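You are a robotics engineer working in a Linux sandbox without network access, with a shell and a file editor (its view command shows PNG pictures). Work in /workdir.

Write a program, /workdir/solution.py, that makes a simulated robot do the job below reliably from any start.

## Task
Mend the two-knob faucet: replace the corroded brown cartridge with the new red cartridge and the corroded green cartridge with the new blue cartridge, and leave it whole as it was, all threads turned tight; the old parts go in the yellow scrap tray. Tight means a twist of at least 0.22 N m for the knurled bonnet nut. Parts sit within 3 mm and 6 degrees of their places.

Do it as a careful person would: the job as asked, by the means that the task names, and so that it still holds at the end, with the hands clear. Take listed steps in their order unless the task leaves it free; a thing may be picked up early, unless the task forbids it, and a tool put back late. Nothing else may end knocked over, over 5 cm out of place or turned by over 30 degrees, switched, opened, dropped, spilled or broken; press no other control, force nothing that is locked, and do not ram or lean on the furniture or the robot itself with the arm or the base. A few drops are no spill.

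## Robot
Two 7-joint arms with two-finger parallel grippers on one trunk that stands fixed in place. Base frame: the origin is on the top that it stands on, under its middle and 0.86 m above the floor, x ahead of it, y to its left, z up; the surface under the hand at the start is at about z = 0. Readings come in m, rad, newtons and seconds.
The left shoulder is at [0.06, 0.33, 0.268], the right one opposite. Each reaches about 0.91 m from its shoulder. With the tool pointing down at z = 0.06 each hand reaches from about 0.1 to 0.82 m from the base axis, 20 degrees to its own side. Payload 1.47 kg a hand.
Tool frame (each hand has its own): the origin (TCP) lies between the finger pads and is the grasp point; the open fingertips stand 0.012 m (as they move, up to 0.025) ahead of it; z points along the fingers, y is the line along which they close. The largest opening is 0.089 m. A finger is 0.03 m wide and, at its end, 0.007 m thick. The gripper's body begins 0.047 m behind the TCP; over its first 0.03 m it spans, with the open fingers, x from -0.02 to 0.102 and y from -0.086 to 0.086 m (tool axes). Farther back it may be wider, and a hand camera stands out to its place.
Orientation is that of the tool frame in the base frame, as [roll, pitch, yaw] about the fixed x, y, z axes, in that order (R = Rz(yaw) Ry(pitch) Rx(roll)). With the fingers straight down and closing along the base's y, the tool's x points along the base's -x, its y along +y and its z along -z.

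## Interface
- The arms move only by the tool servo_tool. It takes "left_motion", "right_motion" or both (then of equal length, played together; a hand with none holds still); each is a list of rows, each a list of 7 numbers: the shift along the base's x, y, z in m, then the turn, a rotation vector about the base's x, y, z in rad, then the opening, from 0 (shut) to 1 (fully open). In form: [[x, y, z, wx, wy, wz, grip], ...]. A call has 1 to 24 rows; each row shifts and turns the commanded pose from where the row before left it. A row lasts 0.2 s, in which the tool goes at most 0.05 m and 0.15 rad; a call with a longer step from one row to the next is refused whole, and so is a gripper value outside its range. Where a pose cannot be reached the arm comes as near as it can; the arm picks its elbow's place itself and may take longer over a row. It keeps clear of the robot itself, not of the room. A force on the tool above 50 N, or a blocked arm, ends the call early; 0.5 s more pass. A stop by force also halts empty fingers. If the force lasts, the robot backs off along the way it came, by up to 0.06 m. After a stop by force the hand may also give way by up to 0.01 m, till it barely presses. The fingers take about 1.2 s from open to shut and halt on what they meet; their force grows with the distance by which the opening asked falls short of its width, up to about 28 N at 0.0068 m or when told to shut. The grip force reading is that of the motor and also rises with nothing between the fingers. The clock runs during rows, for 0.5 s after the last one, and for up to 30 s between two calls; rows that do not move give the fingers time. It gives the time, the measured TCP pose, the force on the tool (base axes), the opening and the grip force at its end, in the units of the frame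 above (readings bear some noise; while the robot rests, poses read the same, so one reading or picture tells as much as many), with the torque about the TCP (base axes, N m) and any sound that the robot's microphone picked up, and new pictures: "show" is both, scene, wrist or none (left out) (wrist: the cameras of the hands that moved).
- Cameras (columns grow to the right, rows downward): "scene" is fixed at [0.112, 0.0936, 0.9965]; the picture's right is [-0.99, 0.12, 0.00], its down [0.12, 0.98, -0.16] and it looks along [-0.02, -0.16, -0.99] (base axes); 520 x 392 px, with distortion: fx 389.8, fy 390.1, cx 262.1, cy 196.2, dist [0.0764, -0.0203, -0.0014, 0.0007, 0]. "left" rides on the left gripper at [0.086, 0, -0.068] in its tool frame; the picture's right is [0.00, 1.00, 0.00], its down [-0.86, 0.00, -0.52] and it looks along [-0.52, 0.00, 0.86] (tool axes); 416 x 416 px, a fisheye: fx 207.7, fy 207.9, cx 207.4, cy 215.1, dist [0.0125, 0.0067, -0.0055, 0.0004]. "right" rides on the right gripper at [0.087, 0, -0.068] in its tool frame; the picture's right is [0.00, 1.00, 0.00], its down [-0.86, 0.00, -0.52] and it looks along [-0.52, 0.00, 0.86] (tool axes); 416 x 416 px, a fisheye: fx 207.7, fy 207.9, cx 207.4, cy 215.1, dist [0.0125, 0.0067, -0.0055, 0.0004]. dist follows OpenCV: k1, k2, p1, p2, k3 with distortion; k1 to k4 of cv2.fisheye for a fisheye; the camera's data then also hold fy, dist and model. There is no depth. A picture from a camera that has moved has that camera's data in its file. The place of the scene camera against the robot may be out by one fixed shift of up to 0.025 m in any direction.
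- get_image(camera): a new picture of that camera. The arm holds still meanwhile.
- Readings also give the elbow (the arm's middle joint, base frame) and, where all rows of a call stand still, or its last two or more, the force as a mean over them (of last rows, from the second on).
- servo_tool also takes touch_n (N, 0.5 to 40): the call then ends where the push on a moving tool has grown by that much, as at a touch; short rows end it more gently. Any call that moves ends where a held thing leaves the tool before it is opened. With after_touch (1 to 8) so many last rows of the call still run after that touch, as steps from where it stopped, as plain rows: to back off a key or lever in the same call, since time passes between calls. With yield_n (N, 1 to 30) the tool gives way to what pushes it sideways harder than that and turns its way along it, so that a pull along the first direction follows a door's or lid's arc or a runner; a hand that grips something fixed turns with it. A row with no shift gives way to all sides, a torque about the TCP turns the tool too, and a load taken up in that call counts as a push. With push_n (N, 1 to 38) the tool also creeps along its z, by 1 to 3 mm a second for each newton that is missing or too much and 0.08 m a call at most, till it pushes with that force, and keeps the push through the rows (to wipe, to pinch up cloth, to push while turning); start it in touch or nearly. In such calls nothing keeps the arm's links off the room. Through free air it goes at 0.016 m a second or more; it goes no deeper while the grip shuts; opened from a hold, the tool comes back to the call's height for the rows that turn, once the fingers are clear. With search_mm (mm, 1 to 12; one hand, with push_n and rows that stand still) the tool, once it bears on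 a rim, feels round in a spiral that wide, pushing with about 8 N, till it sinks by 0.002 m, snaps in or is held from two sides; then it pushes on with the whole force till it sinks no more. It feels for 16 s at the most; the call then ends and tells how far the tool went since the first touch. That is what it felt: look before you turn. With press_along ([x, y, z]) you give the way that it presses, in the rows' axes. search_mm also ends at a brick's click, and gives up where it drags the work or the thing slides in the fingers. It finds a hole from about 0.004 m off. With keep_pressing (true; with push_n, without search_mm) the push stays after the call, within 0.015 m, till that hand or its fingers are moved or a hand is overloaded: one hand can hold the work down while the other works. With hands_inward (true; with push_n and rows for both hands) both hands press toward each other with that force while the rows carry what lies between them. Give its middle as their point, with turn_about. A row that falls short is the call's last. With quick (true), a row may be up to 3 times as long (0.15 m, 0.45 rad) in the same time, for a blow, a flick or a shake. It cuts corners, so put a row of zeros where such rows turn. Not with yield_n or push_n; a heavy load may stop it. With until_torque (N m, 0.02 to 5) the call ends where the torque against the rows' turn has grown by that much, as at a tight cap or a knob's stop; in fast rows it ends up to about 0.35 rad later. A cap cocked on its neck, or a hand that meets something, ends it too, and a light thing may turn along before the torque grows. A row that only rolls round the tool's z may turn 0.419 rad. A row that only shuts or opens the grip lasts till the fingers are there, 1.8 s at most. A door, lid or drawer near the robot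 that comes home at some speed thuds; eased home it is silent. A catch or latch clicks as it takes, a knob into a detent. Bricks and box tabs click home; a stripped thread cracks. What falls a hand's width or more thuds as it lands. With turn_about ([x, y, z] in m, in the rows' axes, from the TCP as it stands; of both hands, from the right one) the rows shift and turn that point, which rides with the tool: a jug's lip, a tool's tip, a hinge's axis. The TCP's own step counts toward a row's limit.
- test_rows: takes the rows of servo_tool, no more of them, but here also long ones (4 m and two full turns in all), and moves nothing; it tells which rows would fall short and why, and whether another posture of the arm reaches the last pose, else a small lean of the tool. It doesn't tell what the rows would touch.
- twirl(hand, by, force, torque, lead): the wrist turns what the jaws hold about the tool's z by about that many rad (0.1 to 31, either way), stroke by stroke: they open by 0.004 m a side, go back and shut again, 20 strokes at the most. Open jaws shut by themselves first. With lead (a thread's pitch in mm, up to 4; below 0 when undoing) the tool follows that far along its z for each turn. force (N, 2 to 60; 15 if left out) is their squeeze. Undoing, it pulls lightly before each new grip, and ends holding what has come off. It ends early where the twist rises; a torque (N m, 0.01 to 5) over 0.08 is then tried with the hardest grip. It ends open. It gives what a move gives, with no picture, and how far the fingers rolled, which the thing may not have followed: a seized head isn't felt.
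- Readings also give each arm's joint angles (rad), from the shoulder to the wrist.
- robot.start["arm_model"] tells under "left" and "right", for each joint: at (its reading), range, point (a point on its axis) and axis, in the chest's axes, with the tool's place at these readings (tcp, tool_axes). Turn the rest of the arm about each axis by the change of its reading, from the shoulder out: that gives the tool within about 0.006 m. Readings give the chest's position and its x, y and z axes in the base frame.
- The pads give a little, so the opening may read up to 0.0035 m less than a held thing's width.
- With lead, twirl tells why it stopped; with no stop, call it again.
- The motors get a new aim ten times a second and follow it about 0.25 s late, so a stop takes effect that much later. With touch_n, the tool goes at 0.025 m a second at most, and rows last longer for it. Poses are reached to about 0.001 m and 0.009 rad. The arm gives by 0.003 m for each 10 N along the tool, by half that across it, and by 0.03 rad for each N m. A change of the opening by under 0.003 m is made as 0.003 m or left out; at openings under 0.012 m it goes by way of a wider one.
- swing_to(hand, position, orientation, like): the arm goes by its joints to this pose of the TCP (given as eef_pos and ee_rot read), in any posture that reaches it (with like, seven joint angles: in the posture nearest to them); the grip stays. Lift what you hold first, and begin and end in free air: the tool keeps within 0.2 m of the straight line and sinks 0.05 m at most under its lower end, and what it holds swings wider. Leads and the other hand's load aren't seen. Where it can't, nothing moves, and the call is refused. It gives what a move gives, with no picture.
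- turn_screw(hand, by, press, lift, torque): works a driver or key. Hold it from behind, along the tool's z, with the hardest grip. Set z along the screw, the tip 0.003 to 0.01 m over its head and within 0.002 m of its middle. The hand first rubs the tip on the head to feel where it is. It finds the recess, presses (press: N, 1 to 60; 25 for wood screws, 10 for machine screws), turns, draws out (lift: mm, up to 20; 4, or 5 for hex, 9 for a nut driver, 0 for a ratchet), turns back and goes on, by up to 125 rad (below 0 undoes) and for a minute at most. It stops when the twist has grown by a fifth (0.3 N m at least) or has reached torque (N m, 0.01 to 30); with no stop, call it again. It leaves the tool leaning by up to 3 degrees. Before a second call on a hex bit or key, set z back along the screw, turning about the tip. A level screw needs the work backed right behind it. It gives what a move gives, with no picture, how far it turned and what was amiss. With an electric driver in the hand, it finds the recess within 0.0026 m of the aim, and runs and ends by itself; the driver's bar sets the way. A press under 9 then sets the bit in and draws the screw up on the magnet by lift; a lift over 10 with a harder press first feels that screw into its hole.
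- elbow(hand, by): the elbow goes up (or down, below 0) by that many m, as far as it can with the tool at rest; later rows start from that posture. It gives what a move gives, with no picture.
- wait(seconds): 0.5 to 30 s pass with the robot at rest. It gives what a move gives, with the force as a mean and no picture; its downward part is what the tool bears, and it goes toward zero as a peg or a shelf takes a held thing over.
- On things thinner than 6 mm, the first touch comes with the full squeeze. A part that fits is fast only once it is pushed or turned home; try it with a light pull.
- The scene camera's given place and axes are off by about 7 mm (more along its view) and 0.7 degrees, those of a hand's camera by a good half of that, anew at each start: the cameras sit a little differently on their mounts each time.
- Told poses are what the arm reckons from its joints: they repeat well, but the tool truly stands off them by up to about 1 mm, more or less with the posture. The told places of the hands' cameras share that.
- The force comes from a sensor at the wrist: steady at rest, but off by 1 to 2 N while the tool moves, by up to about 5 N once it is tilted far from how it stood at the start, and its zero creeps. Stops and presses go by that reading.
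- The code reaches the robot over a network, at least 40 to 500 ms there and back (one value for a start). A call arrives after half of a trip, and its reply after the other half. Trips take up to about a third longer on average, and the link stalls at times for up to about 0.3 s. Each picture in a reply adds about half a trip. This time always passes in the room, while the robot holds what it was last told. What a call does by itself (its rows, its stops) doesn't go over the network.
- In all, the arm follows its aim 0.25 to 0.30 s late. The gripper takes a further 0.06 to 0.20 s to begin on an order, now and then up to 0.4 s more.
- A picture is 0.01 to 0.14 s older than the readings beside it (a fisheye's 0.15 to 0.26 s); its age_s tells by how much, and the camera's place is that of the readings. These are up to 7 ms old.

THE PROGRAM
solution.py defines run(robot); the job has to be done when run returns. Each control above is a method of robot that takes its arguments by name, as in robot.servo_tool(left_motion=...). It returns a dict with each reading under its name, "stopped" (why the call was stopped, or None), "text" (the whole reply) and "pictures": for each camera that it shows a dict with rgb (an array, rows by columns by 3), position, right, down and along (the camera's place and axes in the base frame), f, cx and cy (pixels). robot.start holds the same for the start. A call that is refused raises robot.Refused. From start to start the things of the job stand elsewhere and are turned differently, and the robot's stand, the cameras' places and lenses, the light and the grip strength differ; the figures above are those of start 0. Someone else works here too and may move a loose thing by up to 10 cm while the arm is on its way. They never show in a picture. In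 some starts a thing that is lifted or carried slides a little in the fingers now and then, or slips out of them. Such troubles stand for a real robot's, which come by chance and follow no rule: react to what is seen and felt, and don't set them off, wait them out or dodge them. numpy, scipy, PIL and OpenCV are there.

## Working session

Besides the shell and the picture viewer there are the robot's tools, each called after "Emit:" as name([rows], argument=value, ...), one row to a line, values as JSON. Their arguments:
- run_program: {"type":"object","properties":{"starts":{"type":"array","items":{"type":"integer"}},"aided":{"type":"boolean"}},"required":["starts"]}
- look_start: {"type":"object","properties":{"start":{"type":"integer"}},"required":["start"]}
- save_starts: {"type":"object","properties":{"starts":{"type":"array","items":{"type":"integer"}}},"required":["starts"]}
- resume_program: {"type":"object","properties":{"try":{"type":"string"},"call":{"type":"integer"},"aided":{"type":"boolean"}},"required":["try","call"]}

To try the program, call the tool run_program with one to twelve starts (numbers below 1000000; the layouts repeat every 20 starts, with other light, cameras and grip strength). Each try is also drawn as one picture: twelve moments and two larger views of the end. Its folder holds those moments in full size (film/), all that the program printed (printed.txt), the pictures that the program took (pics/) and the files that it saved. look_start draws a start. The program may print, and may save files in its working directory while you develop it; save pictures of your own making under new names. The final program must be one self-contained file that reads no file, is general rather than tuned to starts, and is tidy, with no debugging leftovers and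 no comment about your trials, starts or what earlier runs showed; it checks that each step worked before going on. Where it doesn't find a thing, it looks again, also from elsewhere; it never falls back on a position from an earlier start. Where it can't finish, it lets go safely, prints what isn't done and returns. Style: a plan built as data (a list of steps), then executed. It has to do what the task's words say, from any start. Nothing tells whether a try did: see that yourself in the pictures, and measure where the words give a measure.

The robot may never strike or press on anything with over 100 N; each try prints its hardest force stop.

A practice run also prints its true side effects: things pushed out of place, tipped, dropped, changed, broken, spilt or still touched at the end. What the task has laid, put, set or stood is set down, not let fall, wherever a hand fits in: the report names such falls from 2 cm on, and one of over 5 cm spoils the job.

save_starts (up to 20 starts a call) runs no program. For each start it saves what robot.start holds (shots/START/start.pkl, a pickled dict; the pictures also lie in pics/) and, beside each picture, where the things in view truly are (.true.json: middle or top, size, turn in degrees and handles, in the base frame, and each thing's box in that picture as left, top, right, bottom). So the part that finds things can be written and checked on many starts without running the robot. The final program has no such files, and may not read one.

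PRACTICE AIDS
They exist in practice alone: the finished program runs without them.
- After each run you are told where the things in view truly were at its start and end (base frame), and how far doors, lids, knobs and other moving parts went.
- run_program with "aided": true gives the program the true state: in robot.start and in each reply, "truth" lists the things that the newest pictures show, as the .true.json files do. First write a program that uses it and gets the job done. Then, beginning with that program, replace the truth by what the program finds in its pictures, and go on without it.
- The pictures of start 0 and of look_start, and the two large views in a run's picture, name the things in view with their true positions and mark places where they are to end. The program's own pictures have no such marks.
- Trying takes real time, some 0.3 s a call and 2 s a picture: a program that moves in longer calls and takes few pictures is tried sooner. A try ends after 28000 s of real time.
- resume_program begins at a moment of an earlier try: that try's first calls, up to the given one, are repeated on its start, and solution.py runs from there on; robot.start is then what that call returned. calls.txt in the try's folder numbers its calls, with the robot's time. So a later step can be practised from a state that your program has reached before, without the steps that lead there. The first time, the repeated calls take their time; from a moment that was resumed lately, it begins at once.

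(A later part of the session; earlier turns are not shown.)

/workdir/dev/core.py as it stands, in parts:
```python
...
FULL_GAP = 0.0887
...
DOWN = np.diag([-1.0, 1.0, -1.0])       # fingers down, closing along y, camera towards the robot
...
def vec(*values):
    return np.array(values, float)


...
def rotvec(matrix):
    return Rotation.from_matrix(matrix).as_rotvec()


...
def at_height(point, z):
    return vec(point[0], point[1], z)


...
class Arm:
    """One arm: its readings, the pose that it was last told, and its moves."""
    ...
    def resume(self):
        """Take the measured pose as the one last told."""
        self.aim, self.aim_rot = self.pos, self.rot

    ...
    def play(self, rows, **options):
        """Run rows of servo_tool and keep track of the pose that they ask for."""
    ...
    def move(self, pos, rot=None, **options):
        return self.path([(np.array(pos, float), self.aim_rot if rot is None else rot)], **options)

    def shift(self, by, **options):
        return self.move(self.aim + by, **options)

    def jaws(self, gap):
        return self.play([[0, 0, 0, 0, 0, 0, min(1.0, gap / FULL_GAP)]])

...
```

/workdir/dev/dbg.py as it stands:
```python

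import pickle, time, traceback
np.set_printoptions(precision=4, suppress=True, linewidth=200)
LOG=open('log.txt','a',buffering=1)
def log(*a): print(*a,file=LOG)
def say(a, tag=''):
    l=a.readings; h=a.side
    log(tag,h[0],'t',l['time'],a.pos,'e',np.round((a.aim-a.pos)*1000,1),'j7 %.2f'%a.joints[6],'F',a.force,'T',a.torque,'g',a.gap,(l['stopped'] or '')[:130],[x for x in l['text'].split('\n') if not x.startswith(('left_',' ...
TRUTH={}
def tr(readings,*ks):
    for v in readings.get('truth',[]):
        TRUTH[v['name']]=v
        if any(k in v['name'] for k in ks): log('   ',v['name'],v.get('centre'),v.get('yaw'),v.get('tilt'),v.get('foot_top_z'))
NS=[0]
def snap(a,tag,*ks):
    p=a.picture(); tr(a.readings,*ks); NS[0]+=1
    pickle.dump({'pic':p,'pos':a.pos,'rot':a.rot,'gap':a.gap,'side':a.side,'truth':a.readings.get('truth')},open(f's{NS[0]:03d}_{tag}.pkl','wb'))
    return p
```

```bash
cd /workdir/runs; for s in 8 11 15 26; do echo == $s; grep -A5 -E "^old grip" 009_start$s/log.txt | grep -v "^--" | grep -v "^over" | sed -e "s/\['stops so far[^]]*\]//; s/stopped in row/SR/; s/the commanded pose.*lin//" | cut -c1-200; done
```

```text
== 8
old grip r t 164.1 [0.3343 0.022  0.1072] e [ 0.7  0.  -0.2] j7 -2.22 F [ 0.4  2.3 -0.5] T [0.02 0.05 0.01] g 0.0148  
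HELD grip corroded brown cartridge [ 0.4  0.  25.2] tilt 0 yaw -90.0 gap 0.0148
pull r t 165.4 [0.334  0.0204 0.1124] e [1.  1.6 2.6] j7 -2.22 F [ 0.  -1.2 -7.2] T [ 0.07  0.09 -0.02] g 0.0148  
pull r t 166.4 [0.3333 0.0198 0.1164] e [1.7 2.2 6.6] j7 -2.22 F [  0.   -2.1 -16.7] T [-0.04  0.1   0.  ] g 0.0148  
pull r t 167.7 [0.3335 0.021  0.126 ] e [1.5 1.  5. ] j7 -2.23 F [ -0.1   0.5 -15.7] T [ 0.1   0.07 -0.02] g 0.0148  
HELD up corroded brown cartridge [-0.3 -0.3 25.7] tilt 1 yaw -89.0 gap 0.0148
old grip r t 506.3 [ 0.3355 -0.0791  0.1069] e [0.5 0.1 0.1] j7 -2.40 F [ 0.   1.3 -0.1] T [0.06 0.03 0.02] g 0.0148  
HELD grip corroded green cartridge [-0.5  0.1 24.9] tilt 1 yaw -90.0 gap 0.0148
pull r t 507.7 [ 0.3341 -0.0788  0.11  ] e [ 1.9 -0.2  5. ] j7 -2.40 F [  1.9   5.3 -11. ] T [ 0.17 -0.03  0.02] g 0.0148  
pull r t 508.7 [ 0.3352 -0.0796  0.1213] e [0.8 0.6 1.7] j7 -2.41 F [ 0.4  1.8 -5.8] T [-0.02  0.1   0.03] g 0.0148  
pull r t 509.9 [ 0.3346 -0.0781  0.1277] e [ 1.4 -0.9  3.3] j7 -2.41 F [  0.6   5.2 -10.4] T [ 0.21 -0.02 -0.04] g 0.0148  
HELD up corroded green cartridge [-0.4  0.7 24.2] tilt 1 yaw -90.0 gap 0.0151
== 11
old grip r t 177.6 [0.3351 0.0226 0.108 ] e [-0.1 -0.6 -1. ] j7 -2.21 F [0.7 2.7 0.2] T [0.02 0.08 0.01] g 0.0147  
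HELD grip corroded brown cartridge [ 0.2 -0.6 26. ] tilt 0 yaw -89.0 gap 0.0147
pull r t 179.2 [0.3347 0.0206 0.1121] e [0.3 1.4 2.9] j7 -2.21 F [ 1.   0.7 -6.2] T [ 0.11  0.05 -0.05] g 0.0147  
pull r t 181.2 [0.3351 0.022  0.1246] e [-0.1  0.  -1.6] j7 -2.21 F [0.3 1.4 3.2] T [-0.04  0.07 -0.03] g 0.0147  
pull r t 182.6 [0.3339 0.0208 0.126 ] e [1.1 1.2 5. ] j7 -2.22 F [ 2.9  3.1 -7.6] T [ 0.2   0.   -0.03] g 0.0147  
HELD up corroded brown cartridge [ 0.2 -0.5 26.4] tilt 2 yaw -89.0 gap 0.0152
old grip r t 516.7 [ 0.334  -0.0811  0.1077] e [-0.  -0.9 -0.7] j7 -2.41 F [-0.2  1.3  0.1] T [ 0.01 -0.02  0.  ] g 0.0147  
HELD grip corroded green cartridge [ 1.  -0.9 25.7] tilt 0 yaw -90.0 gap 0.0147
pull r t 518.3 [ 0.3328 -0.0812  0.1108] e [ 1.2 -0.8  4.2] j7 -2.41 F [  1.7   5.  -10.1] T [ 0.06 -0.03 -0.03] g 0.0147  
pull r t 519.4 [ 0.3316 -0.083   0.1163] e [2.4 1.  6.7] j7 -2.41 F [  1.2   3.7 -13.1] T [ 0.03 -0.02 -0.02] g 0.0147  
pull r t 520.8 [ 0.3343 -0.0828  0.1297] e [-0.3  0.8  1.3] j7 -2.40 F [ 0.3 -2.2 -4.4] T [-0.16 -0.01 -0.03] g 0.0152  
HELD up corroded green cartridge [ 0.8 -1.  26. ] tilt 2 yaw -89.0 gap 0.0152
== 15
old grip r t 173.5 [0.3357 0.0211 0.1078] e [ 0.3 -0.1 -0.8] j7 -2.21 F [-0.2  1.6  0.5] T [ 0.05 -0.02  0.02] g 0.0147  
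HELD grip corroded brown cartridge [-0.2  0.9 25.8] tilt 1 yaw -91.0 gap 0.0147
pull r t 174.9 [0.3349 0.0192 0.1124] e [1.1 1.8 2.6] j7 -2.22 F [-0.2 -1.1 -6. ] T [-0.02 -0.04 -0.01] g 0.0147  
pull r t 176.0 [0.335  0.0201 0.1212] e [1.  0.9 1.8] j7 -2.22 F [-0.3 -0.4 -6.4] T [-0.07 -0.02  0.  ] g 0.0147  
pull r t 178.1 [0.3344 0.0197 0.1306] e [1.6 1.3 0.4] j7 -2.22 F [0.5 0.1 0. ] T [ 0.04 -0.03  0.  ] g 0.0147  
HELD up corroded brown cartridge [ 0.3  1.  25.2] tilt 1 yaw -91.0 gap 0.0147
old grip r t 506.7 [ 0.3341 -0.0811  0.1074] e [ 0.9  0.1 -0.4] j7 -2.41 F [-0.3  0.8  0.6] T [ 0.08 -0.01  0.  ] g 0.0147  
HELD grip corroded green cartridge [-0.8  0.1 25.4] tilt 1 yaw -90.0 gap 0.0147
pull r t 508.2 [ 0.3337 -0.0815  0.111 ] e [1.3 0.5 4. ] j7 -2.41 F [ 0.6  3.5 -8.4] T [ 0.15 -0.04 -0.01] g 0.0147  
pull r t 509.3 [ 0.3326 -0.0816  0.1181] e [2.4 0.6 4.9] j7 -2.41 F [  0.6   3.1 -10. ] T [ 0.14 -0.07 -0.01] g 0.0147  
pull r t 510.6 [ 0.3343 -0.0814  0.132 ] e [ 0.7  0.4 -1. ] j7 -2.41 F [-0.3 -0.2 -0.4] T [ 0.04 -0.03 -0.02] g 0.0147  
HELD up corroded green cartridge [-0.6  0.7 25.2] tilt 1 yaw -90.0 gap 0.0147
== 26
old grip r t 175.1 [0.3358 0.0214 0.1073] e [ 0.2 -0.4 -0.3] j7 -2.23 F [-0.1  1.   0. ] T [0.03 0.03 0.01] g 0.0148  
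HELD grip corroded brown cartridge [-0.1  0.5 25.3] tilt 1 yaw -90.0 gap 0.0148
pull r t 176.6 [0.3354 0.0209 0.1141] e [0.6 0.1 0.9] j7 -2.23 F [ 0.3 -0.4 -5.4] T [ 0.04 -0.07 -0.02] g 0.0148  
pull r t 177.7 [0.3354 0.0215 0.1223] e [ 0.6 -0.5  0.7] j7 -2.23 F [ 0.7 -0.1 -4.4] T [-0.04 -0.02  0.01] g 0.0148  
pull r t 179.2 [0.3356 0.0214 0.1312] e [ 0.4 -0.4 -0.2] j7 -2.24 F [ 0.  -0.1 -0.3] T [ 0.02  0.01 -0.01] g 0.0148  
HELD up corroded brown cartridge [ 0.4  0.3 25.4] tilt 1 yaw -89.0 gap 0.0148
old grip r t 356.2 [ 0.335  -0.0813  0.1068] e [0.  0.3 0.2] j7 -2.40 F [-0.3  0.4  0.4] T [ 0.    0.   -0.01] g 0.0148  
HELD grip corroded green cartridge [ 0.   0.4 24.8] tilt 0 yaw -90.0 gap 0.0148
pull r t 357.8 [ 0.3344 -0.0806  0.1104] e [ 0.6 -0.4  4.6] j7 -2.40 F [ 1.2  4.5 -9.2] T [ 0.06 -0.02 -0.03] g 0.0148  
pull r t 358.9 [ 0.3327 -0.0816  0.1154] e [2.3 0.6 7.6] j7 -2.40 F [  0.3   3.  -13.6] T [ 0.    0.03 -0.03] g 0.0148  
pull r t 360.3 [ 0.336  -0.0811  0.1305] e [-1.   0.1  0.5] j7 -2.40 F [ 0.1 -2.5 -4.5] T [-0.18  0.01  0.  ] g 0.0151  
HELD up corroded green cartridge [ 0.3 -0.2 25.4] tilt 4 yaw -88.0 gap 0.0151
```

```bash
cd /workdir/runs/009_start15; ls | head -80; cat ../../shots/6/pics/*scene*.true.json | python3 -c "
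import json,sys
d=json.load(sys.stdin)
for t in (d if isinstance(d,list) else d.get('things',d)): print(t)
" | cut -c1-330
```

```text
calls.txt
film
film.png
log.txt
pics
printed.txt
s001_knob.pkl
s002_grip.pkl
s003_up.pkl
s004_preset.pkl
s005_parked.pkl
s006_knob.pkl
s007_grip.pkl
s008_up.pkl
s009_preset.pkl
s010_parked.pkl
s011_cover.pkl
s012_grip.pkl
s013_up.pkl
s014_preset.pkl
s015_parked.pkl
s016_body.pkl
s017_nut.pkl
s018_up.pkl
s019_preset.pkl
s020_parked.pkl
s021_grip.pkl
s022_up.pkl
s023_preset.pkl
s024_parked.pkl
s025_new.pkl
s026_pre.pkl
s027_grip.pkl
s028_up.pkl
s029_over.pkl
s030_inserted.pkl
s031_nutpark.pkl
s032_grip.pkl
s033_over.pkl
s034_nuton.pkl
s035_screwing.pkl
s036_screwing.pkl
s037_screwing.pkl
s038_screwing.pkl
s039_screwing.pkl
s040_screwing.pkl
s041_screwing.pkl
s042_screwing.pkl
s043_tight.pkl
s044_body.pkl
s045_nut.pkl
s046_up.pkl
s047_preset.pkl
s048_parked.pkl
s049_grip.pkl
s050_up.pkl
s051_preset.pkl
s052_parked.pkl
s053_new.pkl
s054_pre.pkl
s055_grip.pkl
s056_up.pkl
s057_over.pkl
s058_inserted.pkl
s059_nutpark.pkl
s060_grip.pkl
s061_over.pkl
s062_nuton.pkl
s063_screwing.pkl
s064_screwing.pkl
s065_screwing.pkl
s066_screwing.pkl
s067_screwing.pkl
s068_screwing.pkl
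s069_screwing.pkl
s070_screwing.pkl
s071_tight.pkl
s072_coverpark.pkl
s073_grip.pkl
s074_over.pkl
{'name': 'new red cartridge', 'centre': [0.266, -0.179, 0.042], 'size': [0.02, 0.02, 0.06], 'yaw': 45.0, 'tilt': 0, 'foot_top_z': [0.012, 0.072], 'box': [207, 131, 217, 145]}
{'name': 'new blue cartridge', 'centre': [0.342, -0.227, 0.042], 'size': [0.02, 0.02, 0.06], 'yaw': -171.0, 'tilt': 0, 'foot_top_z': [0.012, 0.072], 'box': [166, 114, 178, 130]}
{'name': 'chrome spout cover', 'centre': [0.301, -0.03, 0.096], 'size': [0.156, 0.123, 0.104], 'yaw': -90.0, 'tilt': 0, 'foot_top_z': [0.044, 0.148], 'box': [166, 171, 234, 254]}
{'name': 'red faucet knob', 'centre': [0.335, 0.021, 0.106], 'size': [0.041, 0.041, 0.032], 'yaw': -90.0, 'tilt': 0, 'foot_top_z': [0.09, 0.122], 'box': [175, 226, 199, 249]}
{'name': 'blue faucet knob', 'centre': [0.335, -0.081, 0.106], 'size': [0.041, 0.041, 0.032], 'yaw': -90.0, 'tilt': 0, 'foot_top_z': [0.09, 0.122], 'box': [167, 171, 191, 195]}
{'name': 'scrap', 'top': [0.345, 0.178, 0.016], 'size': [0.104, 0.079], 'yaw': -90.0}
{'name': 'brush washer key', 'centre': [0.46, -0.17, 0.038], 'moves': 'slides', 'axis': [0.0, 0.0, -1.0], 'now': -0.0, 'shut_open': [0.0, 0.003], 'box': [112, 152, 123, 162]}
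{'name': 'brush washer', 'centre': [0.513, -0.19, 0.073], 'size': [0.11, 0.145, 0.145], 'yaw': -90.0, 'tilt': 0, 'foot_top_z': [0.0, 0.145], 'box': [30, 112, 132, 186]}
{'name': 'toothbrush dock plug', 'centre': [0.726, -0.29, 0.192], 'size': [0.028, 0.04, 0.028], 'yaw': -90.0, 'tilt': 90, 'foot_top_z': [0.172, 0.212]}
{'name': 'faucet body', 'centre': [0.335, -0.03, 0.045], 'size': [0.16, 0.058, 0.062], 'yaw': -90.0, 'tilt': 0, 'foot_top_z': [0.014, 0.076], 'box': [186, 178, 207, 254]}
{'name': 'water flosser plug', 'centre': [0.726, -0.35, 0.192], 'size': [0.028, 0.04, 0.028], 'yaw': -90.0, 'tilt': 90, 'foot_top_z': [0.172, 0.212]}
{'name': 'shaker start key', 'centre': [0.46, 0.015, 0.035], 'moves': 'slides', 'axis': [0.0, 0.0, -1.0], 'now': -0.0, 'shut_open': [0.0, 0.003], 'box': [128, 243, 135, 253]}
{'name': 'shaker cradle', 'centre': [0.505, -0.002, 0.049], 'moves': 'turns', 'axis': [1.0, 0.0, 0.0], 'pivot': [0.505, -0.002, 0.037], 'now': -0.0, 'shut_open': [0.0, 8.0]}
{'name': 'flosser wand', 'centre': [0.471, -0.54, 0.126], 'size': [0.019, 0.097, 0.122], 'yaw': -90.0, 'tilt': 0, 'foot_top_z': [0.065, 0.187]}
{'name': 'yellow scrap tray', 'centre': [0.345, 0.178, 0.023], 'size': [0.11, 0.085, 0.022], 'yaw': -90.0, 'tilt': 0, 'foot_top_z': [0.012, 0.034], 'box': [179, 289, 226, 355]}
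{'name': 'flosser switch', 'centre': [0.492, -0.485, 0.038], 'handles': [[0.488, -0.485, 0.037]], 'moves': 'turns', 'axis': [0.0, 1.0, 0.0], 'pivot': [0.5, -0.485, 0.042], 'now': -0.0, 'shut_open': [0.0, 50.0]}
```

```bash
cd /workdir; cat > dev/pk.py <<'EOF'
import sys,pickle,numpy as np,cv2
# pk.py out cols scale [x0,y0,x1,y1] files
out,cols,scale=sys.argv[1],int(sys.argv[2]),float(sys.argv[3])
fs=sys.argv[4:]; box=None
if ',' in fs[0]: box=[int(v) for v in fs[0].split(',')]; fs=fs[1:]
ims=[]
for f in fs:
    d=pickle.load(open(f,'rb')); im=np.ascontiguousarray((d['pic'] if 'pic' in d else d)['rgb'][:,:,::-1])
    if box: im=im[box[1]:box[3],box[0]:box[2]]
    im=cv2.resize(im,None,fx=scale,fy=scale,interpolation=cv2.INTER_CUBIC)
    cv2.putText(im,f.split('/')[-1][:-4],(3,12),0,0.4,(0,255,0),1); ims.append(im)
h=max(i.shape[0] for i in ims); w=max(i.shape[1] for i in ims)
ims=[np.pad(i,((0,h-i.shape[0]),(0,w-i.shape[1]),(0,0))) for i in ims]
while len(ims)%cols: ims.append(np.zeros_like(ims[0]))
cv2.imwrite(out,np.vstack([np.hstack(ims[i:i+cols]) for i in range(0,len(ims),cols)]))
EOF
cd runs/009_start15; python3 ../../dev/pk.py ../../dev/m.png 4 1 s011_cover.pkl s016_body.pkl s025_new.pkl s026_pre.pkl s029_over.pkl s031_nutpark.pkl s033_over.pkl s072_coverpark.pkl
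```

```text
(no output)
```

View /workdir/dev/m.png

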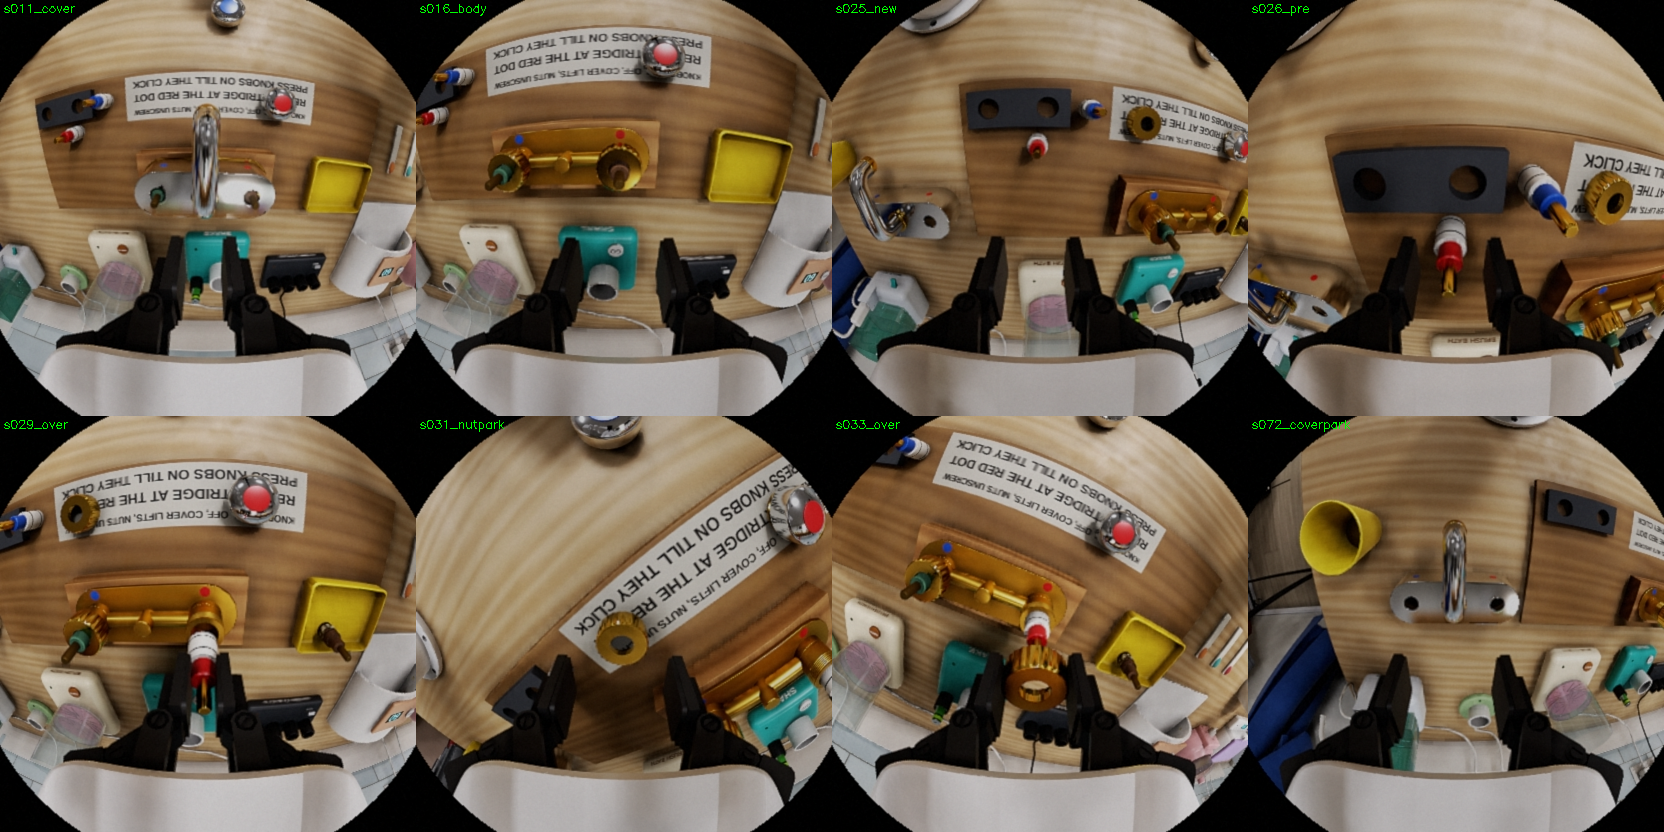

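```bash
cd /workdir/runs/009_start15; python3 ../../dev/pk.py ../../dev/m.png 3 3 150,140,350,320 s026_pre.pkl s027_grip.pkl s033_over.pkl s021_grip.pkl s058_inserted.pkl s034_nuton.pkl
```

```text
(no output)
```

View /workdir/dev/m.png

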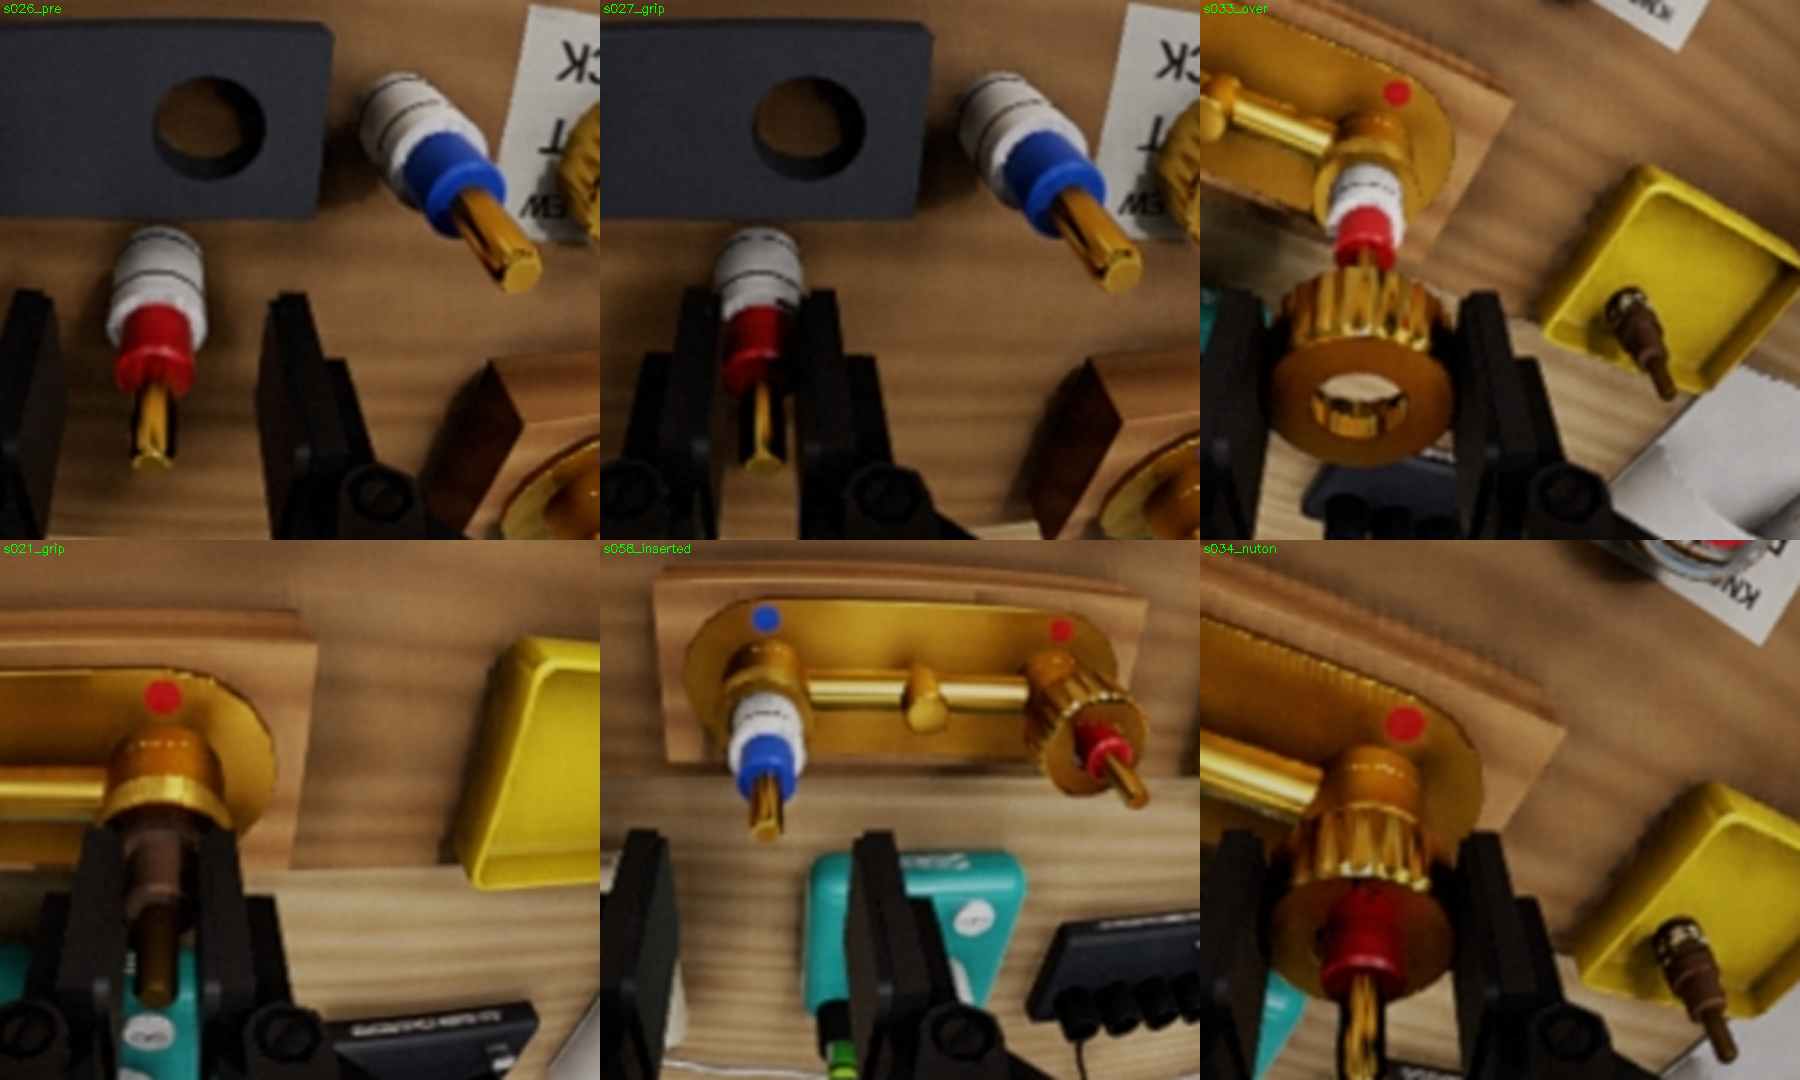

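```bash
cd /workdir; grep -n "parked\|^set\|new grip" runs/009_start15/log.txt | cut -c1-60; awk 'NR>=118 && NR<=140' runs/009_start15/calls.txt | cut -c1-140
```

```text
23:set r t 36.0 [ 0.2372 -0.0238  0.1575] e [0. 0. 0.] j7 2.
47:set l t 70.3 [0.2345 0.0601 0.0387] e [0. 0. 0.] j7 2.53 
56:set r t 93.1 [ 0.3357 -0.3987  0.0912] e [0. 0. 0.] j7 -2
92:set r t 166.3 [ 0.2356 -0.0986  0.0362] e [0. 0. 0.] j7 -
103:set r t 183.3 [0.3649 0.1621 0.0715] e [0. 0. 0.] j7 -2.
108:new grip r t 192.5 [ 0.2661 -0.2144  0.0663] e [-0.1 -0.
231:set r t 499.3 [ 0.2357 -0.0983  0.0364] e [0. 0. 0.] j7 
242:set r t 516.3 [0.3253 0.1622 0.0718] e [0. 0. 0.] j7 -1.
247:new grip r t 525.0 [ 0.226  -0.1651  0.0671] e [ 0.   0.
118 169.2 s get_image
119 170.9 s swing_to
120 172.0 s servo_tool
121 173.5 s servo_tool
122 173.6 s get_image
123 174.9 s servo_tool
124 176.0 s servo_tool
125 178.1 s servo_tool
126 179.2 s servo_tool
127 179.3 s get_image
128 181.5 s servo_tool
129 181.6 s get_image
130 183.3 s servo_tool
131 184.5 s servo_tool
132 185.8 s servo_tool
133 185.9 s get_image
134 188.9 s swing_to
135 189.1 s get_image
136 190.6 s servo_tool
137 190.7 s get_image
138 192.5 s servo_tool
139 192.6 s get_image
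140 193.9 s servo_tool
```

```bash
cd /workdir; python3 - <<'EOF'
s=open('dev/dbg.py').read()
s=s.replace("'stopped','taken'))","'stopped','taken','stops so'))").replace("(l['stopped'] or '')[:130]","(l['stopped'] or '')[11:70]")
s+='''
def boot(robot,n):
    rd=dict(robot.start)
    if 'arm_model' not in rd:
        st=pickle.load(open(f'/workdir/shots/{n}/start.pkl','rb')); rd['arm_model']=st['arm_model']
    tr(rd); return rd
def C(n): return vec(*TRUTH[n]['centre'])
def held(a,tag,name):
    snap(a,tag)
    c=[v for v in a.readings['truth'] if v['name']==name]
    if c:
        v=min(c,key=lambda v:np.linalg.norm(vec(*v['centre'])-a.pos))
        log('HELD',tag,name,np.round(a.rot.T@(vec(*v['centre'])-a.pos)*1000,1),'tilt',v['tilt'],'yaw',v['yaw'],'gap',a.gap, 'z',v['centre'][2])
    else: log('HELD',tag,name,'not seen',a.gap)
def run(robot):
    try: job(robot)
    except Exception: traceback.print_exc()
'''
open('dev/dbg.py','w').write(s)
EOF
cat > dev/exp8.py <<'EOF'
def settle(a,p,r=None,n=3):
    r=a.aim_rot if r is None else r
    a.move(p,r)
    for i in range(n):
        e=p-a.pos; er=rotvec(r@a.rot.T)
        log('   settle',np.round(e*1000,1),np.round(er,3))
        if np.linalg.norm(e[:2])<0.0003: break
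        a.play([[*e,*er,a.opening]])
def job(robot):
    rd=boot(robot,15)
    a=Arm(robot,rd,'right'); a.opening=0.04/FULL_GAP
    new='new red cartridge'
    snap(a,'x','new red','body'); c=C(new)
    a.move(at_height(c,0.13),DOWN); settle(a,c+vec(0,0,0.026),DOWN); a.jaws(0); say(a,'grip'); held(a,'grip',new)
    a.move(at_height(a.aim,0.16),DOWN)
    B=vec(0.3355,0.0205,0)
    a.move(at_height(B,0.16),DOWN); held(a,'over',new); tr(rd,'body')
    for k,(off,meth) in enumerate([((0,0),'plain'),((0,0),'yield'),((1,0),'own'),((0,1),'yield'),((-1.5,0),'push'),((0,-2),'search'),((2,1),'search'),((-2,2),'pushyield')]):
        log('=====',off,meth)
        p=B+vec(*off,0)/1000
        settle(a,at_height(p,0.137),DOWN); say(a,'over'); held(a,'over',new)
        a.shift(vec(0,0,-0.02),touch_n=2.5); say(a,'touch')
        try:
            if a.pos[2]>0.1305 or meth=='search':
                a.play([[0]*7]*3,push_n=22,search_mm=3); say(a,'search')
            if meth=='plain':
                for i in range(6): a.shift(vec(0,0,-0.004)); say(a,' down')
            if meth=='yield':
                for i in range(3): a.shift(vec(0,0,-0.008),step=0.002,yield_n=1.5); say(a,' yield')
            if meth=='own':
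                for i in range(8):
                    f=a.force; a.shift(vec(f[0]/3500,f[1]/3500,-0.003 if f[2]<18 else 0)); say(a,' own')
            if meth=='push':
                for i in range(2): a.play([[0]*7]*8,push_n=18); say(a,' push')
            if meth=='pushyield':
                for i in range(2): a.play([[0]*7]*8,push_n=18,yield_n=1.5); say(a,' pushyield')
        except robot.Refused as e: log('refused',e)
        held(a,'in',new)
        a.resume()
        for i in range(4):
            a.shift(vec(0,0,0.008),step=0.002,yield_n=1.5); say(a,' out')
        a.move(at_height(a.pos,0.15))
EOF
cat dev/core.py dev/dbg.py dev/exp8.py > solution.py
```

```text
(no output)
```

Emit:
resume_program(try="009_start15", call=135, aided=true)

```text
start 15: the program ran to its end; ended at 354 s after 126 calls; force stops 1, the hardest at 51 N; side effects: fc new hot is still touched; picture: runs/010_start15/film.png
truly, at the start (base frame, m): new red cartridge middle [0.265, -0.215, 0.042], turned 146.0 degrees; new blue cartridge middle [0.227, -0.163, 0.042], turned 18.0 degrees; chrome spout cover middle [0.301, -0.03, 0.096], turned -90.0 degrees; red faucet knob middle [0.335, 0.021, 0.106], turned -90.0 degrees; blue faucet knob middle [0.335, -0.081, 0.106], turned -90.0 degrees; scrap top [0.345, 0.178, 0.016], turned -90.0 degrees; faucet body middle [0.335, -0.03, 0.045], turned -90.0 degrees; brush washer key middle [0.46, -0.17, 0.038], slid to -0.0 (shut 0.0, open 0.003); shaker start key middle [0.46, 0.015, 0.035], slid to -0.0 (shut 0.0, open 0.003); shaker cradle middle [0.505, -0.002, 0.049], turned to -0.0 degrees (shut 0.0, open 8.0); yellow scrap tray middle [0.345, 0.178, 0.023], turned -90.0 degrees; rechargeable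 battery middle [0.536, -0.046, 0.058], turned 0.0 degrees; brush washer middle [0.513, -0.19, 0.073], turned -90.0 degrees; polish shaker middle [0.498, -0.01, 0.03], turned -90.0 degrees; faucet repair board middle [0.295, -0.03, 0.02], turned -90.0 degrees; charger switch middle [0.515, 0.19, 0.027], turned to -0.0 degrees (shut 0.0, open 50.0)
truly, at the end (base frame, m): new red cartridge middle [0.335, 0.019, 0.126], turned 149.0 degrees; new blue cartridge middle [0.228, -0.163, 0.042], turned 18.0 degrees; chrome spout cover middle [0.315, -0.399, 0.052], turned -90.0 degrees; knurled bonnet nut middle [0.236, -0.098, 0.021], turned -22.0 degrees; knurled bonnet nut middle [0.336, -0.081, 0.075], turned -90.0 degrees; red faucet knob middle [0.236, 0.06, 0.028], turned -90.0 degrees; blue faucet knob middle [0.116, -0.004, 0.016], turned 70.0 degrees; corroded brown cartridge middle [0.365, 0.163, 0.046], turned -91.0 degrees; corroded green cartridge middle [0.336, -0.081, 0.082], turned -90.0 degrees; scrap top [0.346, 0.178, 0.016], turned -90.0 degrees; faucet body middle [0.336, -0.03, 0.045], turned -90.0 degrees; faucet repair board middle [0.296, -0.03, 0.02], turned -90.0 degrees; shaker start key middle [0.46, 0.015, 0.035], slid to -0.0 (shut 0.0, open 0.003); shaker cradle middle [0.505, -0.002, 0.049], turned to -0.0 degrees (shut 0.0, open 8.0); yellow scrap tray middle [0.346, 0.178, 0.023], turned -90.0 degrees; polish shaker middle [0.498, -0.01, 0.03], turned -90.0 degrees
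truly, parts that move: brush washer key slides from 0 (shut) to 3 (open) mm: -0 at the start, -0 to -0 on the way, -0 at the end; shaker start key slides from 0 (shut) to 3 (open) mm: -0 at the start, -0 to -0 on the way, -0 at the end; shaker cradle turns from 0 (shut) to 8 (open) degrees: -0 at the start, -0 to -0 on the way, -0 at the end; charger switch turns from 0 (shut) to 50 (open) degrees: -0 at the start, -0 to -0 on the way, -0 at the end; nail lamp timer key slides from 0 (shut) to 3 (open) mm: -0 at the start, -0 to -0 on the way, -0 at the end; flosser switch turns from 0 (shut) to 50 (open) degrees: -0 at the start, -0 to -0 on the way, -0 at the end
```

```bash
cd /workdir; cut -c1-210 runs/010_start15/log.txt | sed -e 's/ r t [0-9.]* / /; s/j7 [-0-9.]* //; s/  */ /g' | grep -v "^ out"
```

```text
 new red cartridge [0.266, -0.215, 0.042] 146.0 0 [0.012, 0.072]
 faucet body [0.336, -0.03, 0.045] -90.0 0 [0.014, 0.076]
 settle [-0.5 -0.8 0.2] [ 0.002 -0.004 0.002]
 settle [0.2 0. 0.3] [-0.004 0.009 -0.007]
grip [ 0.2658 -0.215 0.0677] e [-0.3 -0.8 0.5] F [-0.3 -0.6 0.2] T [ 0.08 -0.05 0. ] g 0.0147 
HELD grip new red cartridge [ 0. -0.1 25.7] tilt 0 yaw 146.0 gap 0.0147 z 0.042
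HELD over new red cartridge [ 0.5 -0.1 25.3] tilt 0 yaw 146.0 gap 0.0147 z 0.134
 faucet body [0.336, -0.03, 0.045] -90.0 0 [0.014, 0.076]
===== (0, 0) plain
 settle [ 0.2 -0.5 0.6] [-0.002 0.005 -0.006]
 settle [-0.8 -0.2 0.4] [-0.006 -0.004 0.004]
 settle [ 0.3 -1. -0.8] [0.007 0.002 0.002]
over [0.3361 0.0195 0.1363] e [-0.9 -0.7 0.9] F [-0.4 0. -0.3] T [ 0. -0.05 0.01] g 0.0147 
HELD over new red cartridge [ 1. 0.4 25.3] tilt 1 yaw 145.0 gap 0.0147 z 0.111
touch [0.336 0.0195 0.1271] e [0. 0. 0.] F [ 0.5 1.5 -3.7] T [ 0.11 -0.06 0. ] g 0.0147 row 1 (right hand): the force on the tool changed by as muc 
 down [0.3363 0.0199 0.1276] e [-0.3 -0.4 -4.5] F [-1.2 -1.5 4.2] T [-0.02 0.07 0. ] g 0.0147 
 down [0.3364 0.0207 0.1252] e [-0.4 -1.2 -6.1] F [-1.1 -0.9 5.4] T [ 0.05 -0.02 0.01] g 0.0147 
 down [0.3368 0.0209 0.1238] e [-0.8 -1.4 -8.7] F [-1.6 -2.3 10.1] T [-0.09 0.06 0. ] g 0.0147 
 down [0.3356 0.0201 0.114 ] e [ 0.4 -0.6 -2.9] F [0.1 0.4 0.4] T [ 0.04 -0.05 0.01] g 0.0147 
 down [0.3356 0.0197 0.1094] e [ 0.4 -0.2 -2.3] F [0. 0. 0.1] T [ 0.06 -0.02 0. ] g 0.0147 
 down [0.336 0.0204 0.1078] e [ 0. -0.9 -4.7] F [-1. -1.5 5.3] T [ 0. 0.04 -0.01] g 0.0147 
HELD in new red cartridge [ 0.9 0.5 25.8] tilt 1 yaw 145.0 gap 0.0147 z 0.082
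===== (0, 0) yield
 settle [0.4 0.4 0.2] [-0.001 0.003 -0.005]
 settle [0.2 0.2 0.4] [0. 0.002 0.002]
over [0.3353 0.0203 0.1366] e [0.6 0.6 0.6] F [ 0. -0.3 -0.3] T [0.05 0.01 0.01] g 0.0147 
HELD over new red cartridge [ 0.4 0.7 25.6] tilt 1 yaw 145.0 gap 0.0147 z 0.111
touch [0.3352 0.0198 0.1272] e [0. 0. 0.] F [ 0.1 0.8 -3.3] T [ 0.04 -0.01 0. ] g 0.0147 row 1 (right hand): the force on the tool changed by as muc 
 yield [0.3364 0.0211 0.1248] e [0. 0. 0.] F [-1.9 -0.4 6.2] T [ 0.06 -0.01 -0.02] g 0.0147 
 yield [0.3364 0.0213 0.1195] e [0. 0. 0.] F [-1.1 -0.9 9.5] T [-0.02 0.02 0. ] g 0.0147 
 yield [0.3363 0.0214 0.1098] e [0. 0. 0.] F [-1.5 0.3 6.7] T [0.01 0.06 0.01] g 0.0147 
HELD in new red cartridge [ 0.4 -0.4 25.8] tilt 1 yaw 145.0 gap 0.0147 z 0.084
===== (1, 0) own
 settle [0.2 0.6 0.8] [-0.001 0.003 0.002]
 settle [ 0. -0.2 -0.3] [-0.004 -0.005 0.002]
over [0.3365 0.0207 0.1373] e [0.2 0.4 0.5] F [-0.3 -0.1 -0.1] T [ 0.02 -0.04 0. ] g 0.0147 
HELD over new red cartridge [ 0.4 0.2 25.3] tilt 1 yaw 146.0 gap 0.0147 z 0.112
touch [0.3364 0.0207 0.1288] e [0. 0. 0.] F [ 0.1 0.4 -2.9] T [ 0.03 -0.04 0.01] g 0.0147 row 1 (right hand): the force on the tool changed by as muc 
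 own [0.3364 0.0207 0.1291] e [ 0. 0.1 -3.3] F [-1.3 -1.7 2.4] T [-0.04 0.05 0.02] g 0.0147 
 own [0.3368 0.021 0.1271] e [-0.7 -0.7 -4.3] F [-1. -1. 5.2] T [0.05 0.03 0. ] g 0.0147 
 own [0.3367 0.0209 0.1249] e [-0.9 -0.9 -5.1] F [-1.3 -0.9 5.5] T [0.02 0.02 0. ] g 0.0147 
 own [0.3366 0.0209 0.1247] e [-1.2 -1.1 -7.9] F [-1. -1.7 9.8] T [-0.01 0.02 0. ] g 0.0147 
 own [0.3365 0.0211 0.122 ] e [-1.4 -1.8 -8.2] F [-1.1 -2. 10.2] T [-0.01 0.01 0.01] g 0.0147 
 own [0.3364 0.0208 0.119 ] e [-1.6 -2.1 -8.2] F [ 0. -0.5 9.2] T [0.06 0.05 0.02] g 0.0147 
 own [0.3364 0.0208 0.116 ] e [-1.6 -2.2 -8.2] F [-0.6 -0.4 9.5] T [ 0.03 -0.01 0. ] g 0.0147 
 own [0.3364 0.0208 0.1128] e [-1.8 -2.3 -8. ] F [-0.6 -0.3 9.6] T [ 0.04 -0.02 0. ] g 0.0147 
HELD in new red cartridge [ 0.5 -0.1 25.8] tilt 1 yaw 146.0 gap 0.0147 z 0.087
===== (0, 1) yield
 settle [ 0.5 0. -0.7] [-0.002 -0.004 0. ]
 settle [-0.4 0.4 0.7] [0.002 0.005 0. ]
 settle [ 0.6 0.3 -0.6] [-0.003 -0.003 0. ]
over [0.3362 0.0219 0.1374] e [ 0. 0.3 -1. ] F [-0.5 -0.4 0.2] T [ 0.07 -0.06 0. ] g 0.0147 
HELD over new red cartridge [ 0.3 0.1 25.4] tilt 1 yaw 146.0 gap 0.0147 z 0.112
touch [0.3358 0.021 0.1284] e [0. 0. 0.] F [ 0.4 -0.1 -3. ] T [ 0.08 -0.08 0.01] g 0.0147 row 1 (right hand): the force on the tool changed by as muc 
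 yield [0.3361 0.0217 0.1258] e [0. 0. 0.] F [1.1 0.4 3.1] T [ 0.04 -0.06 -0.01] g 0.0147 
 yield [0.3361 0.0215 0.1214] e [0. 0. 0.] F [-0.1 -1.4 9.4] T [ 0.02 -0.02 0.02] g 0.0147 
 yield [0.3358 0.0215 0.1131] e [0. 0. 0.] F [-0.5 -1.4 9.4] T [ 0.06 -0.05 0.01] g 0.0147 
HELD in new red cartridge [-0.2 0.6 26.1] tilt 1 yaw 146.0 gap 0.0147 z 0.087
===== (-1.5, 0) push
 settle [ 0. 0.6 -0.2] [ 0.002 -0. 0.004]
 settle [ 0.8 -0.5 -0.1] [-0.006 0.004 -0.005]
 settle [-0.7 0. 0. ] [ 0.002 -0. 0.004]
over [0.3337 0.0206 0.1366] e [0.4 0. 0.1] F [ 0.1 -0.3 0.1] T [0.04 0.01 0. ] g 0.0147 
HELD over new red cartridge [ 0.7 0.4 25.6] tilt 1 yaw 146.0 gap 0.0147 z 0.111
touch [0.3342 0.0205 0.1315] e [0. 0. 0.] F [-0.5 -0.4 0. ] T [ 0.08 -0.06 0. ] g 0.0147 row 1 (right hand): the force on the tool changed by as muc 
search [0.3357 0.0211 0.1074] e [0. 0. 0.] F [-0.3 -0.7 0.3] T [ 0.06 -0.02 -0.01] g 0.0147 row 3 (right hand): it sank and bears again, or is held fro ['the right tool went since the first 
 push [0.3359 0.0213 0.1073] e [0. 0. 0.] F [-5.8 -8.2 18. ] T [-0.1 0.18 0. ] g 0.0147 
 push [0.336 0.0214 0.1073] e [0. 0. 0.] F [-5.9 -7.8 17.6] T [-0.13 0.13 0.01] g 0.0147 
HELD in new red cartridge [-0.1 0.7 25.3] tilt 1 yaw 147.0 gap 0.0147 z 0.082
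===== (0, -2) search
 settle [-0.3 1. 0.9] [-0.004 0.001 0.006]
 settle [ 0.6 -0.4 -0.6] [ 0.006 -0.002 -0.005]
 settle [-0.3 0.5 0.5] [-0.004 0.001 0.006]
over [0.3359 0.018 0.1371] e [-0.4 1.6 0.7] F [-0.3 -0.1 -0.1] T [ 0.02 -0.02 0. ] g 0.0147 
HELD over new red cartridge [ 1. -0.1 25.1] tilt 1 yaw 147.0 gap 0.0147 z 0.112
touch [0.3355 0.0187 0.1312] e [0. 0. 0.] F [-0.4 -0.2 0.9] T [ 0.03 -0.01 0. ] g 0.0153 row 1 (right hand): the force on the tool changed by as muc 
search [0.3365 0.0225 0.107 ] e [0. 0. 0.] F [-0.5 -0.8 1. ] T [ 0.08 -0.01 0.01] g 0.0147 row 3 (right hand): it sank and bears again, or is held fro ['the right tool went since the first 
HELD in new red cartridge [ 0.8 -0.4 25. ] tilt 0 yaw 147.0 gap 0.0147 z 0.082
===== (2, 1) search
 settle [ 0.6 -0.2 0.6] [-0.004 -0.003 -0.002]
 settle [-0.3 0.1 -0.2] [ 0.006 -0.005 0.007]
 settle [-0.2 0. -0.4] [ 0. 0.005 -0.004]
over [0.3377 0.0215 0.1374] e [ 0.1 -0.1 0. ] F [-0.3 -0.5 0.1] T [ 0.07 -0.05 0. ] g 0.0147 
HELD over new red cartridge [ 0.8 0.5 25.4] tilt 1 yaw 147.0 gap 0.0147 z 0.112
touch [0.3372 0.0216 0.1271] e [0. 0. 0.] F [ 0.8 0.3 -2. ] T [ 0.12 -0.02 0.01] g 0.0147 row 1 (right hand): the force on the tool changed by as muc 
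search [0.3372 0.0212 0.1068] e [0. 0. 0.] F [-0.5 -1.2 0. ] T [ 0.06 0.03 -0.04] g 0.0147 row 3 (right hand): it sank and bears again, or is held fro ['the right tool went since the first 
HELD in new red cartridge [ 1.1 -0.2 24.8] tilt 0 yaw 147.0 gap 0.0147 z 0.082
===== (-2, 2) pushyield
 settle [ 0.4 0. -0.2] [-0.004 -0. -0. ]
 settle [0.2 0.1 0. ] [ 0.006 -0.004 0.001]
over [0.3333 0.0224 0.137 ] e [ 0.6 0.1 -0.2] F [-0.2 -0.3 0.2] T [ 0.04 -0.03 0. ] g 0.0147 
HELD over new red cartridge [ 0.2 -0.3 25. ] tilt 1 yaw 148.0 gap 0.0147 z 0.112
touch [0.3341 0.0227 0.131 ] e [0. 0. 0.] F [-0.2 -0.1 0.9] T [ 0.09 -0.04 0.01] g 0.0147 row 1 (right hand): the force on the tool changed by as muc 
search [0.3372 0.0219 0.1066] e [0. 0. 0.] F [-0.4 -0.5 1.2] T [ 0.08 -0.05 0.02] g 0.0147 row 3 (right hand): it sank and bears again, or is held fro ['the right tool went since the first 
 pushyield [0.3372 0.0222 0.1065] e [0. 0. 0.] F [-1.5 -1.1 19. ] T [ 0.05 -0.01 -0.01] g 0.0147 
 pushyield [0.3372 0.0221 0.1064] e [0. 0. 0.] F [-1.5 -1. 18.8] T [ 0.04 -0.01 -0.01] g 0.0147 
HELD in new red cartridge [ 0.5 0.2 24.4] tilt 1 yaw 149.0 gap 0.0147 z 0.082
```

```bash
cd /workdir; cut -c1-210 runs/010_start15/log.txt | sed -e 's/ r t [0-9.]* / /; s/j7 [-0-9.]* //; s/  */ /g; s/e \[0. 0. 0.\]//' | grep "^ out" | head -20; grep -E "^(touch|search)" runs/010_start15/log.txt | cut -c1-22
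```

```text
 out [0.3364 0.0214 0.1138]  F [-0.6 -1.7 0.6] T [-0.04 0. -0.01] g 0.0147 
 out [0.3367 0.0212 0.121 ]  F [-0.8 -0.3 -0.1] T [ 0.03 -0.04 -0.01] g 0.0147 
 out [0.3366 0.0213 0.1295]  F [-0.2 0. -0.3] T [-0.01 -0.02 0.01] g 0.0147 
 out [0.3365 0.0213 0.137 ]  F [ 0. 0. -0.3] T [0.01 0.01 0. ] g 0.0147 
 out [0.3356 0.0199 0.1106]  F [ 1.1 2.5 -5.3] T [ 0.18 -0.1 0. ] g 0.0147 
 out [0.335 0.0187 0.1182]  F [ 0.1 -0.6 -6. ] T [ 0.05 -0.02 0. ] g 0.0147 
 out [0.335 0.0193 0.127 ]  F [-0.4 -1.3 -5.8] T [ 0.03 -0.05 0. ] g 0.0147 
 out [0.3354 0.0198 0.1372]  F [-0.1 -0.3 -0.1] T [ 0.04 -0.01 0. ] g 0.0147 
 out [0.3355 0.0194 0.113 ]  F [ 0.8 1.8 -4.6] T [ 0.17 -0.1 0.03] g 0.0147 
 out [0.3352 0.0185 0.121 ]  F [-0.1 -0.9 -5.3] T [ 0.06 -0.02 0.01] g 0.0147 
 out [0.3352 0.0187 0.1279]  F [-0.3 -1. -5.9] T [ 0.05 -0.03 -0.01] g 0.0147 
 out [0.3357 0.0198 0.1382]  F [-0.2 -0.6 -0.1] T [ 0.09 -0.02 0.01] g 0.0147 
 out [0.3353 0.021 0.113 ]  F [ 0.7 1.8 -3.3] T [ 0.16 -0.1 -0.01] g 0.0147 
 out [0.3347 0.0195 0.1203]  F [-0.1 -2. -5.5] T [ 0.05 -0.01 0. ] g 0.0147 
 out [0.335 0.0201 0.1284]  F [-0.2 -1.2 -6.1] T [ 0.05 -0.02 0. ] g 0.0147 
 out [0.3354 0.0206 0.1384]  F [-0.2 0. -0.1] T [ 0.01 -0.02 0.01] g 0.0147 
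 out [0.3361 0.0215 0.1074]  F [-2.2 -4.5 2.8] T [0.01 0.01 0.02] g 0.0147 
 out [0.337 0.0221 0.1123]  F [-0.5 -3.5 -6.9] T [-0.08 0. -0.01] g 0.0147 
 out [0.3368 0.0224 0.1206]  F [-0.2 -3.5 -7.2] T [-0.09 0. 0.01] g 0.0147 
 out [0.3379 0.025 0.1325]  F [-0.3 -0.4 -0.8] T [ 0.06 -0.03 0. ] g 0.0147 
touch r t 203.2 [0.336
touch r t 220.2 [0.335
touch r t 236.2 [0.336
touch r t 255.8 [0.335
touch r t 273.2 [0.334
search r t 277.3 [0.33
touch r t 294.3 [0.335
search r t 300.2 [0.33
touch r t 312.1 [0.337
search r t 323.0 [0.33
touch r t 333.9 [0.334
search r t 340.4 [0.33
```

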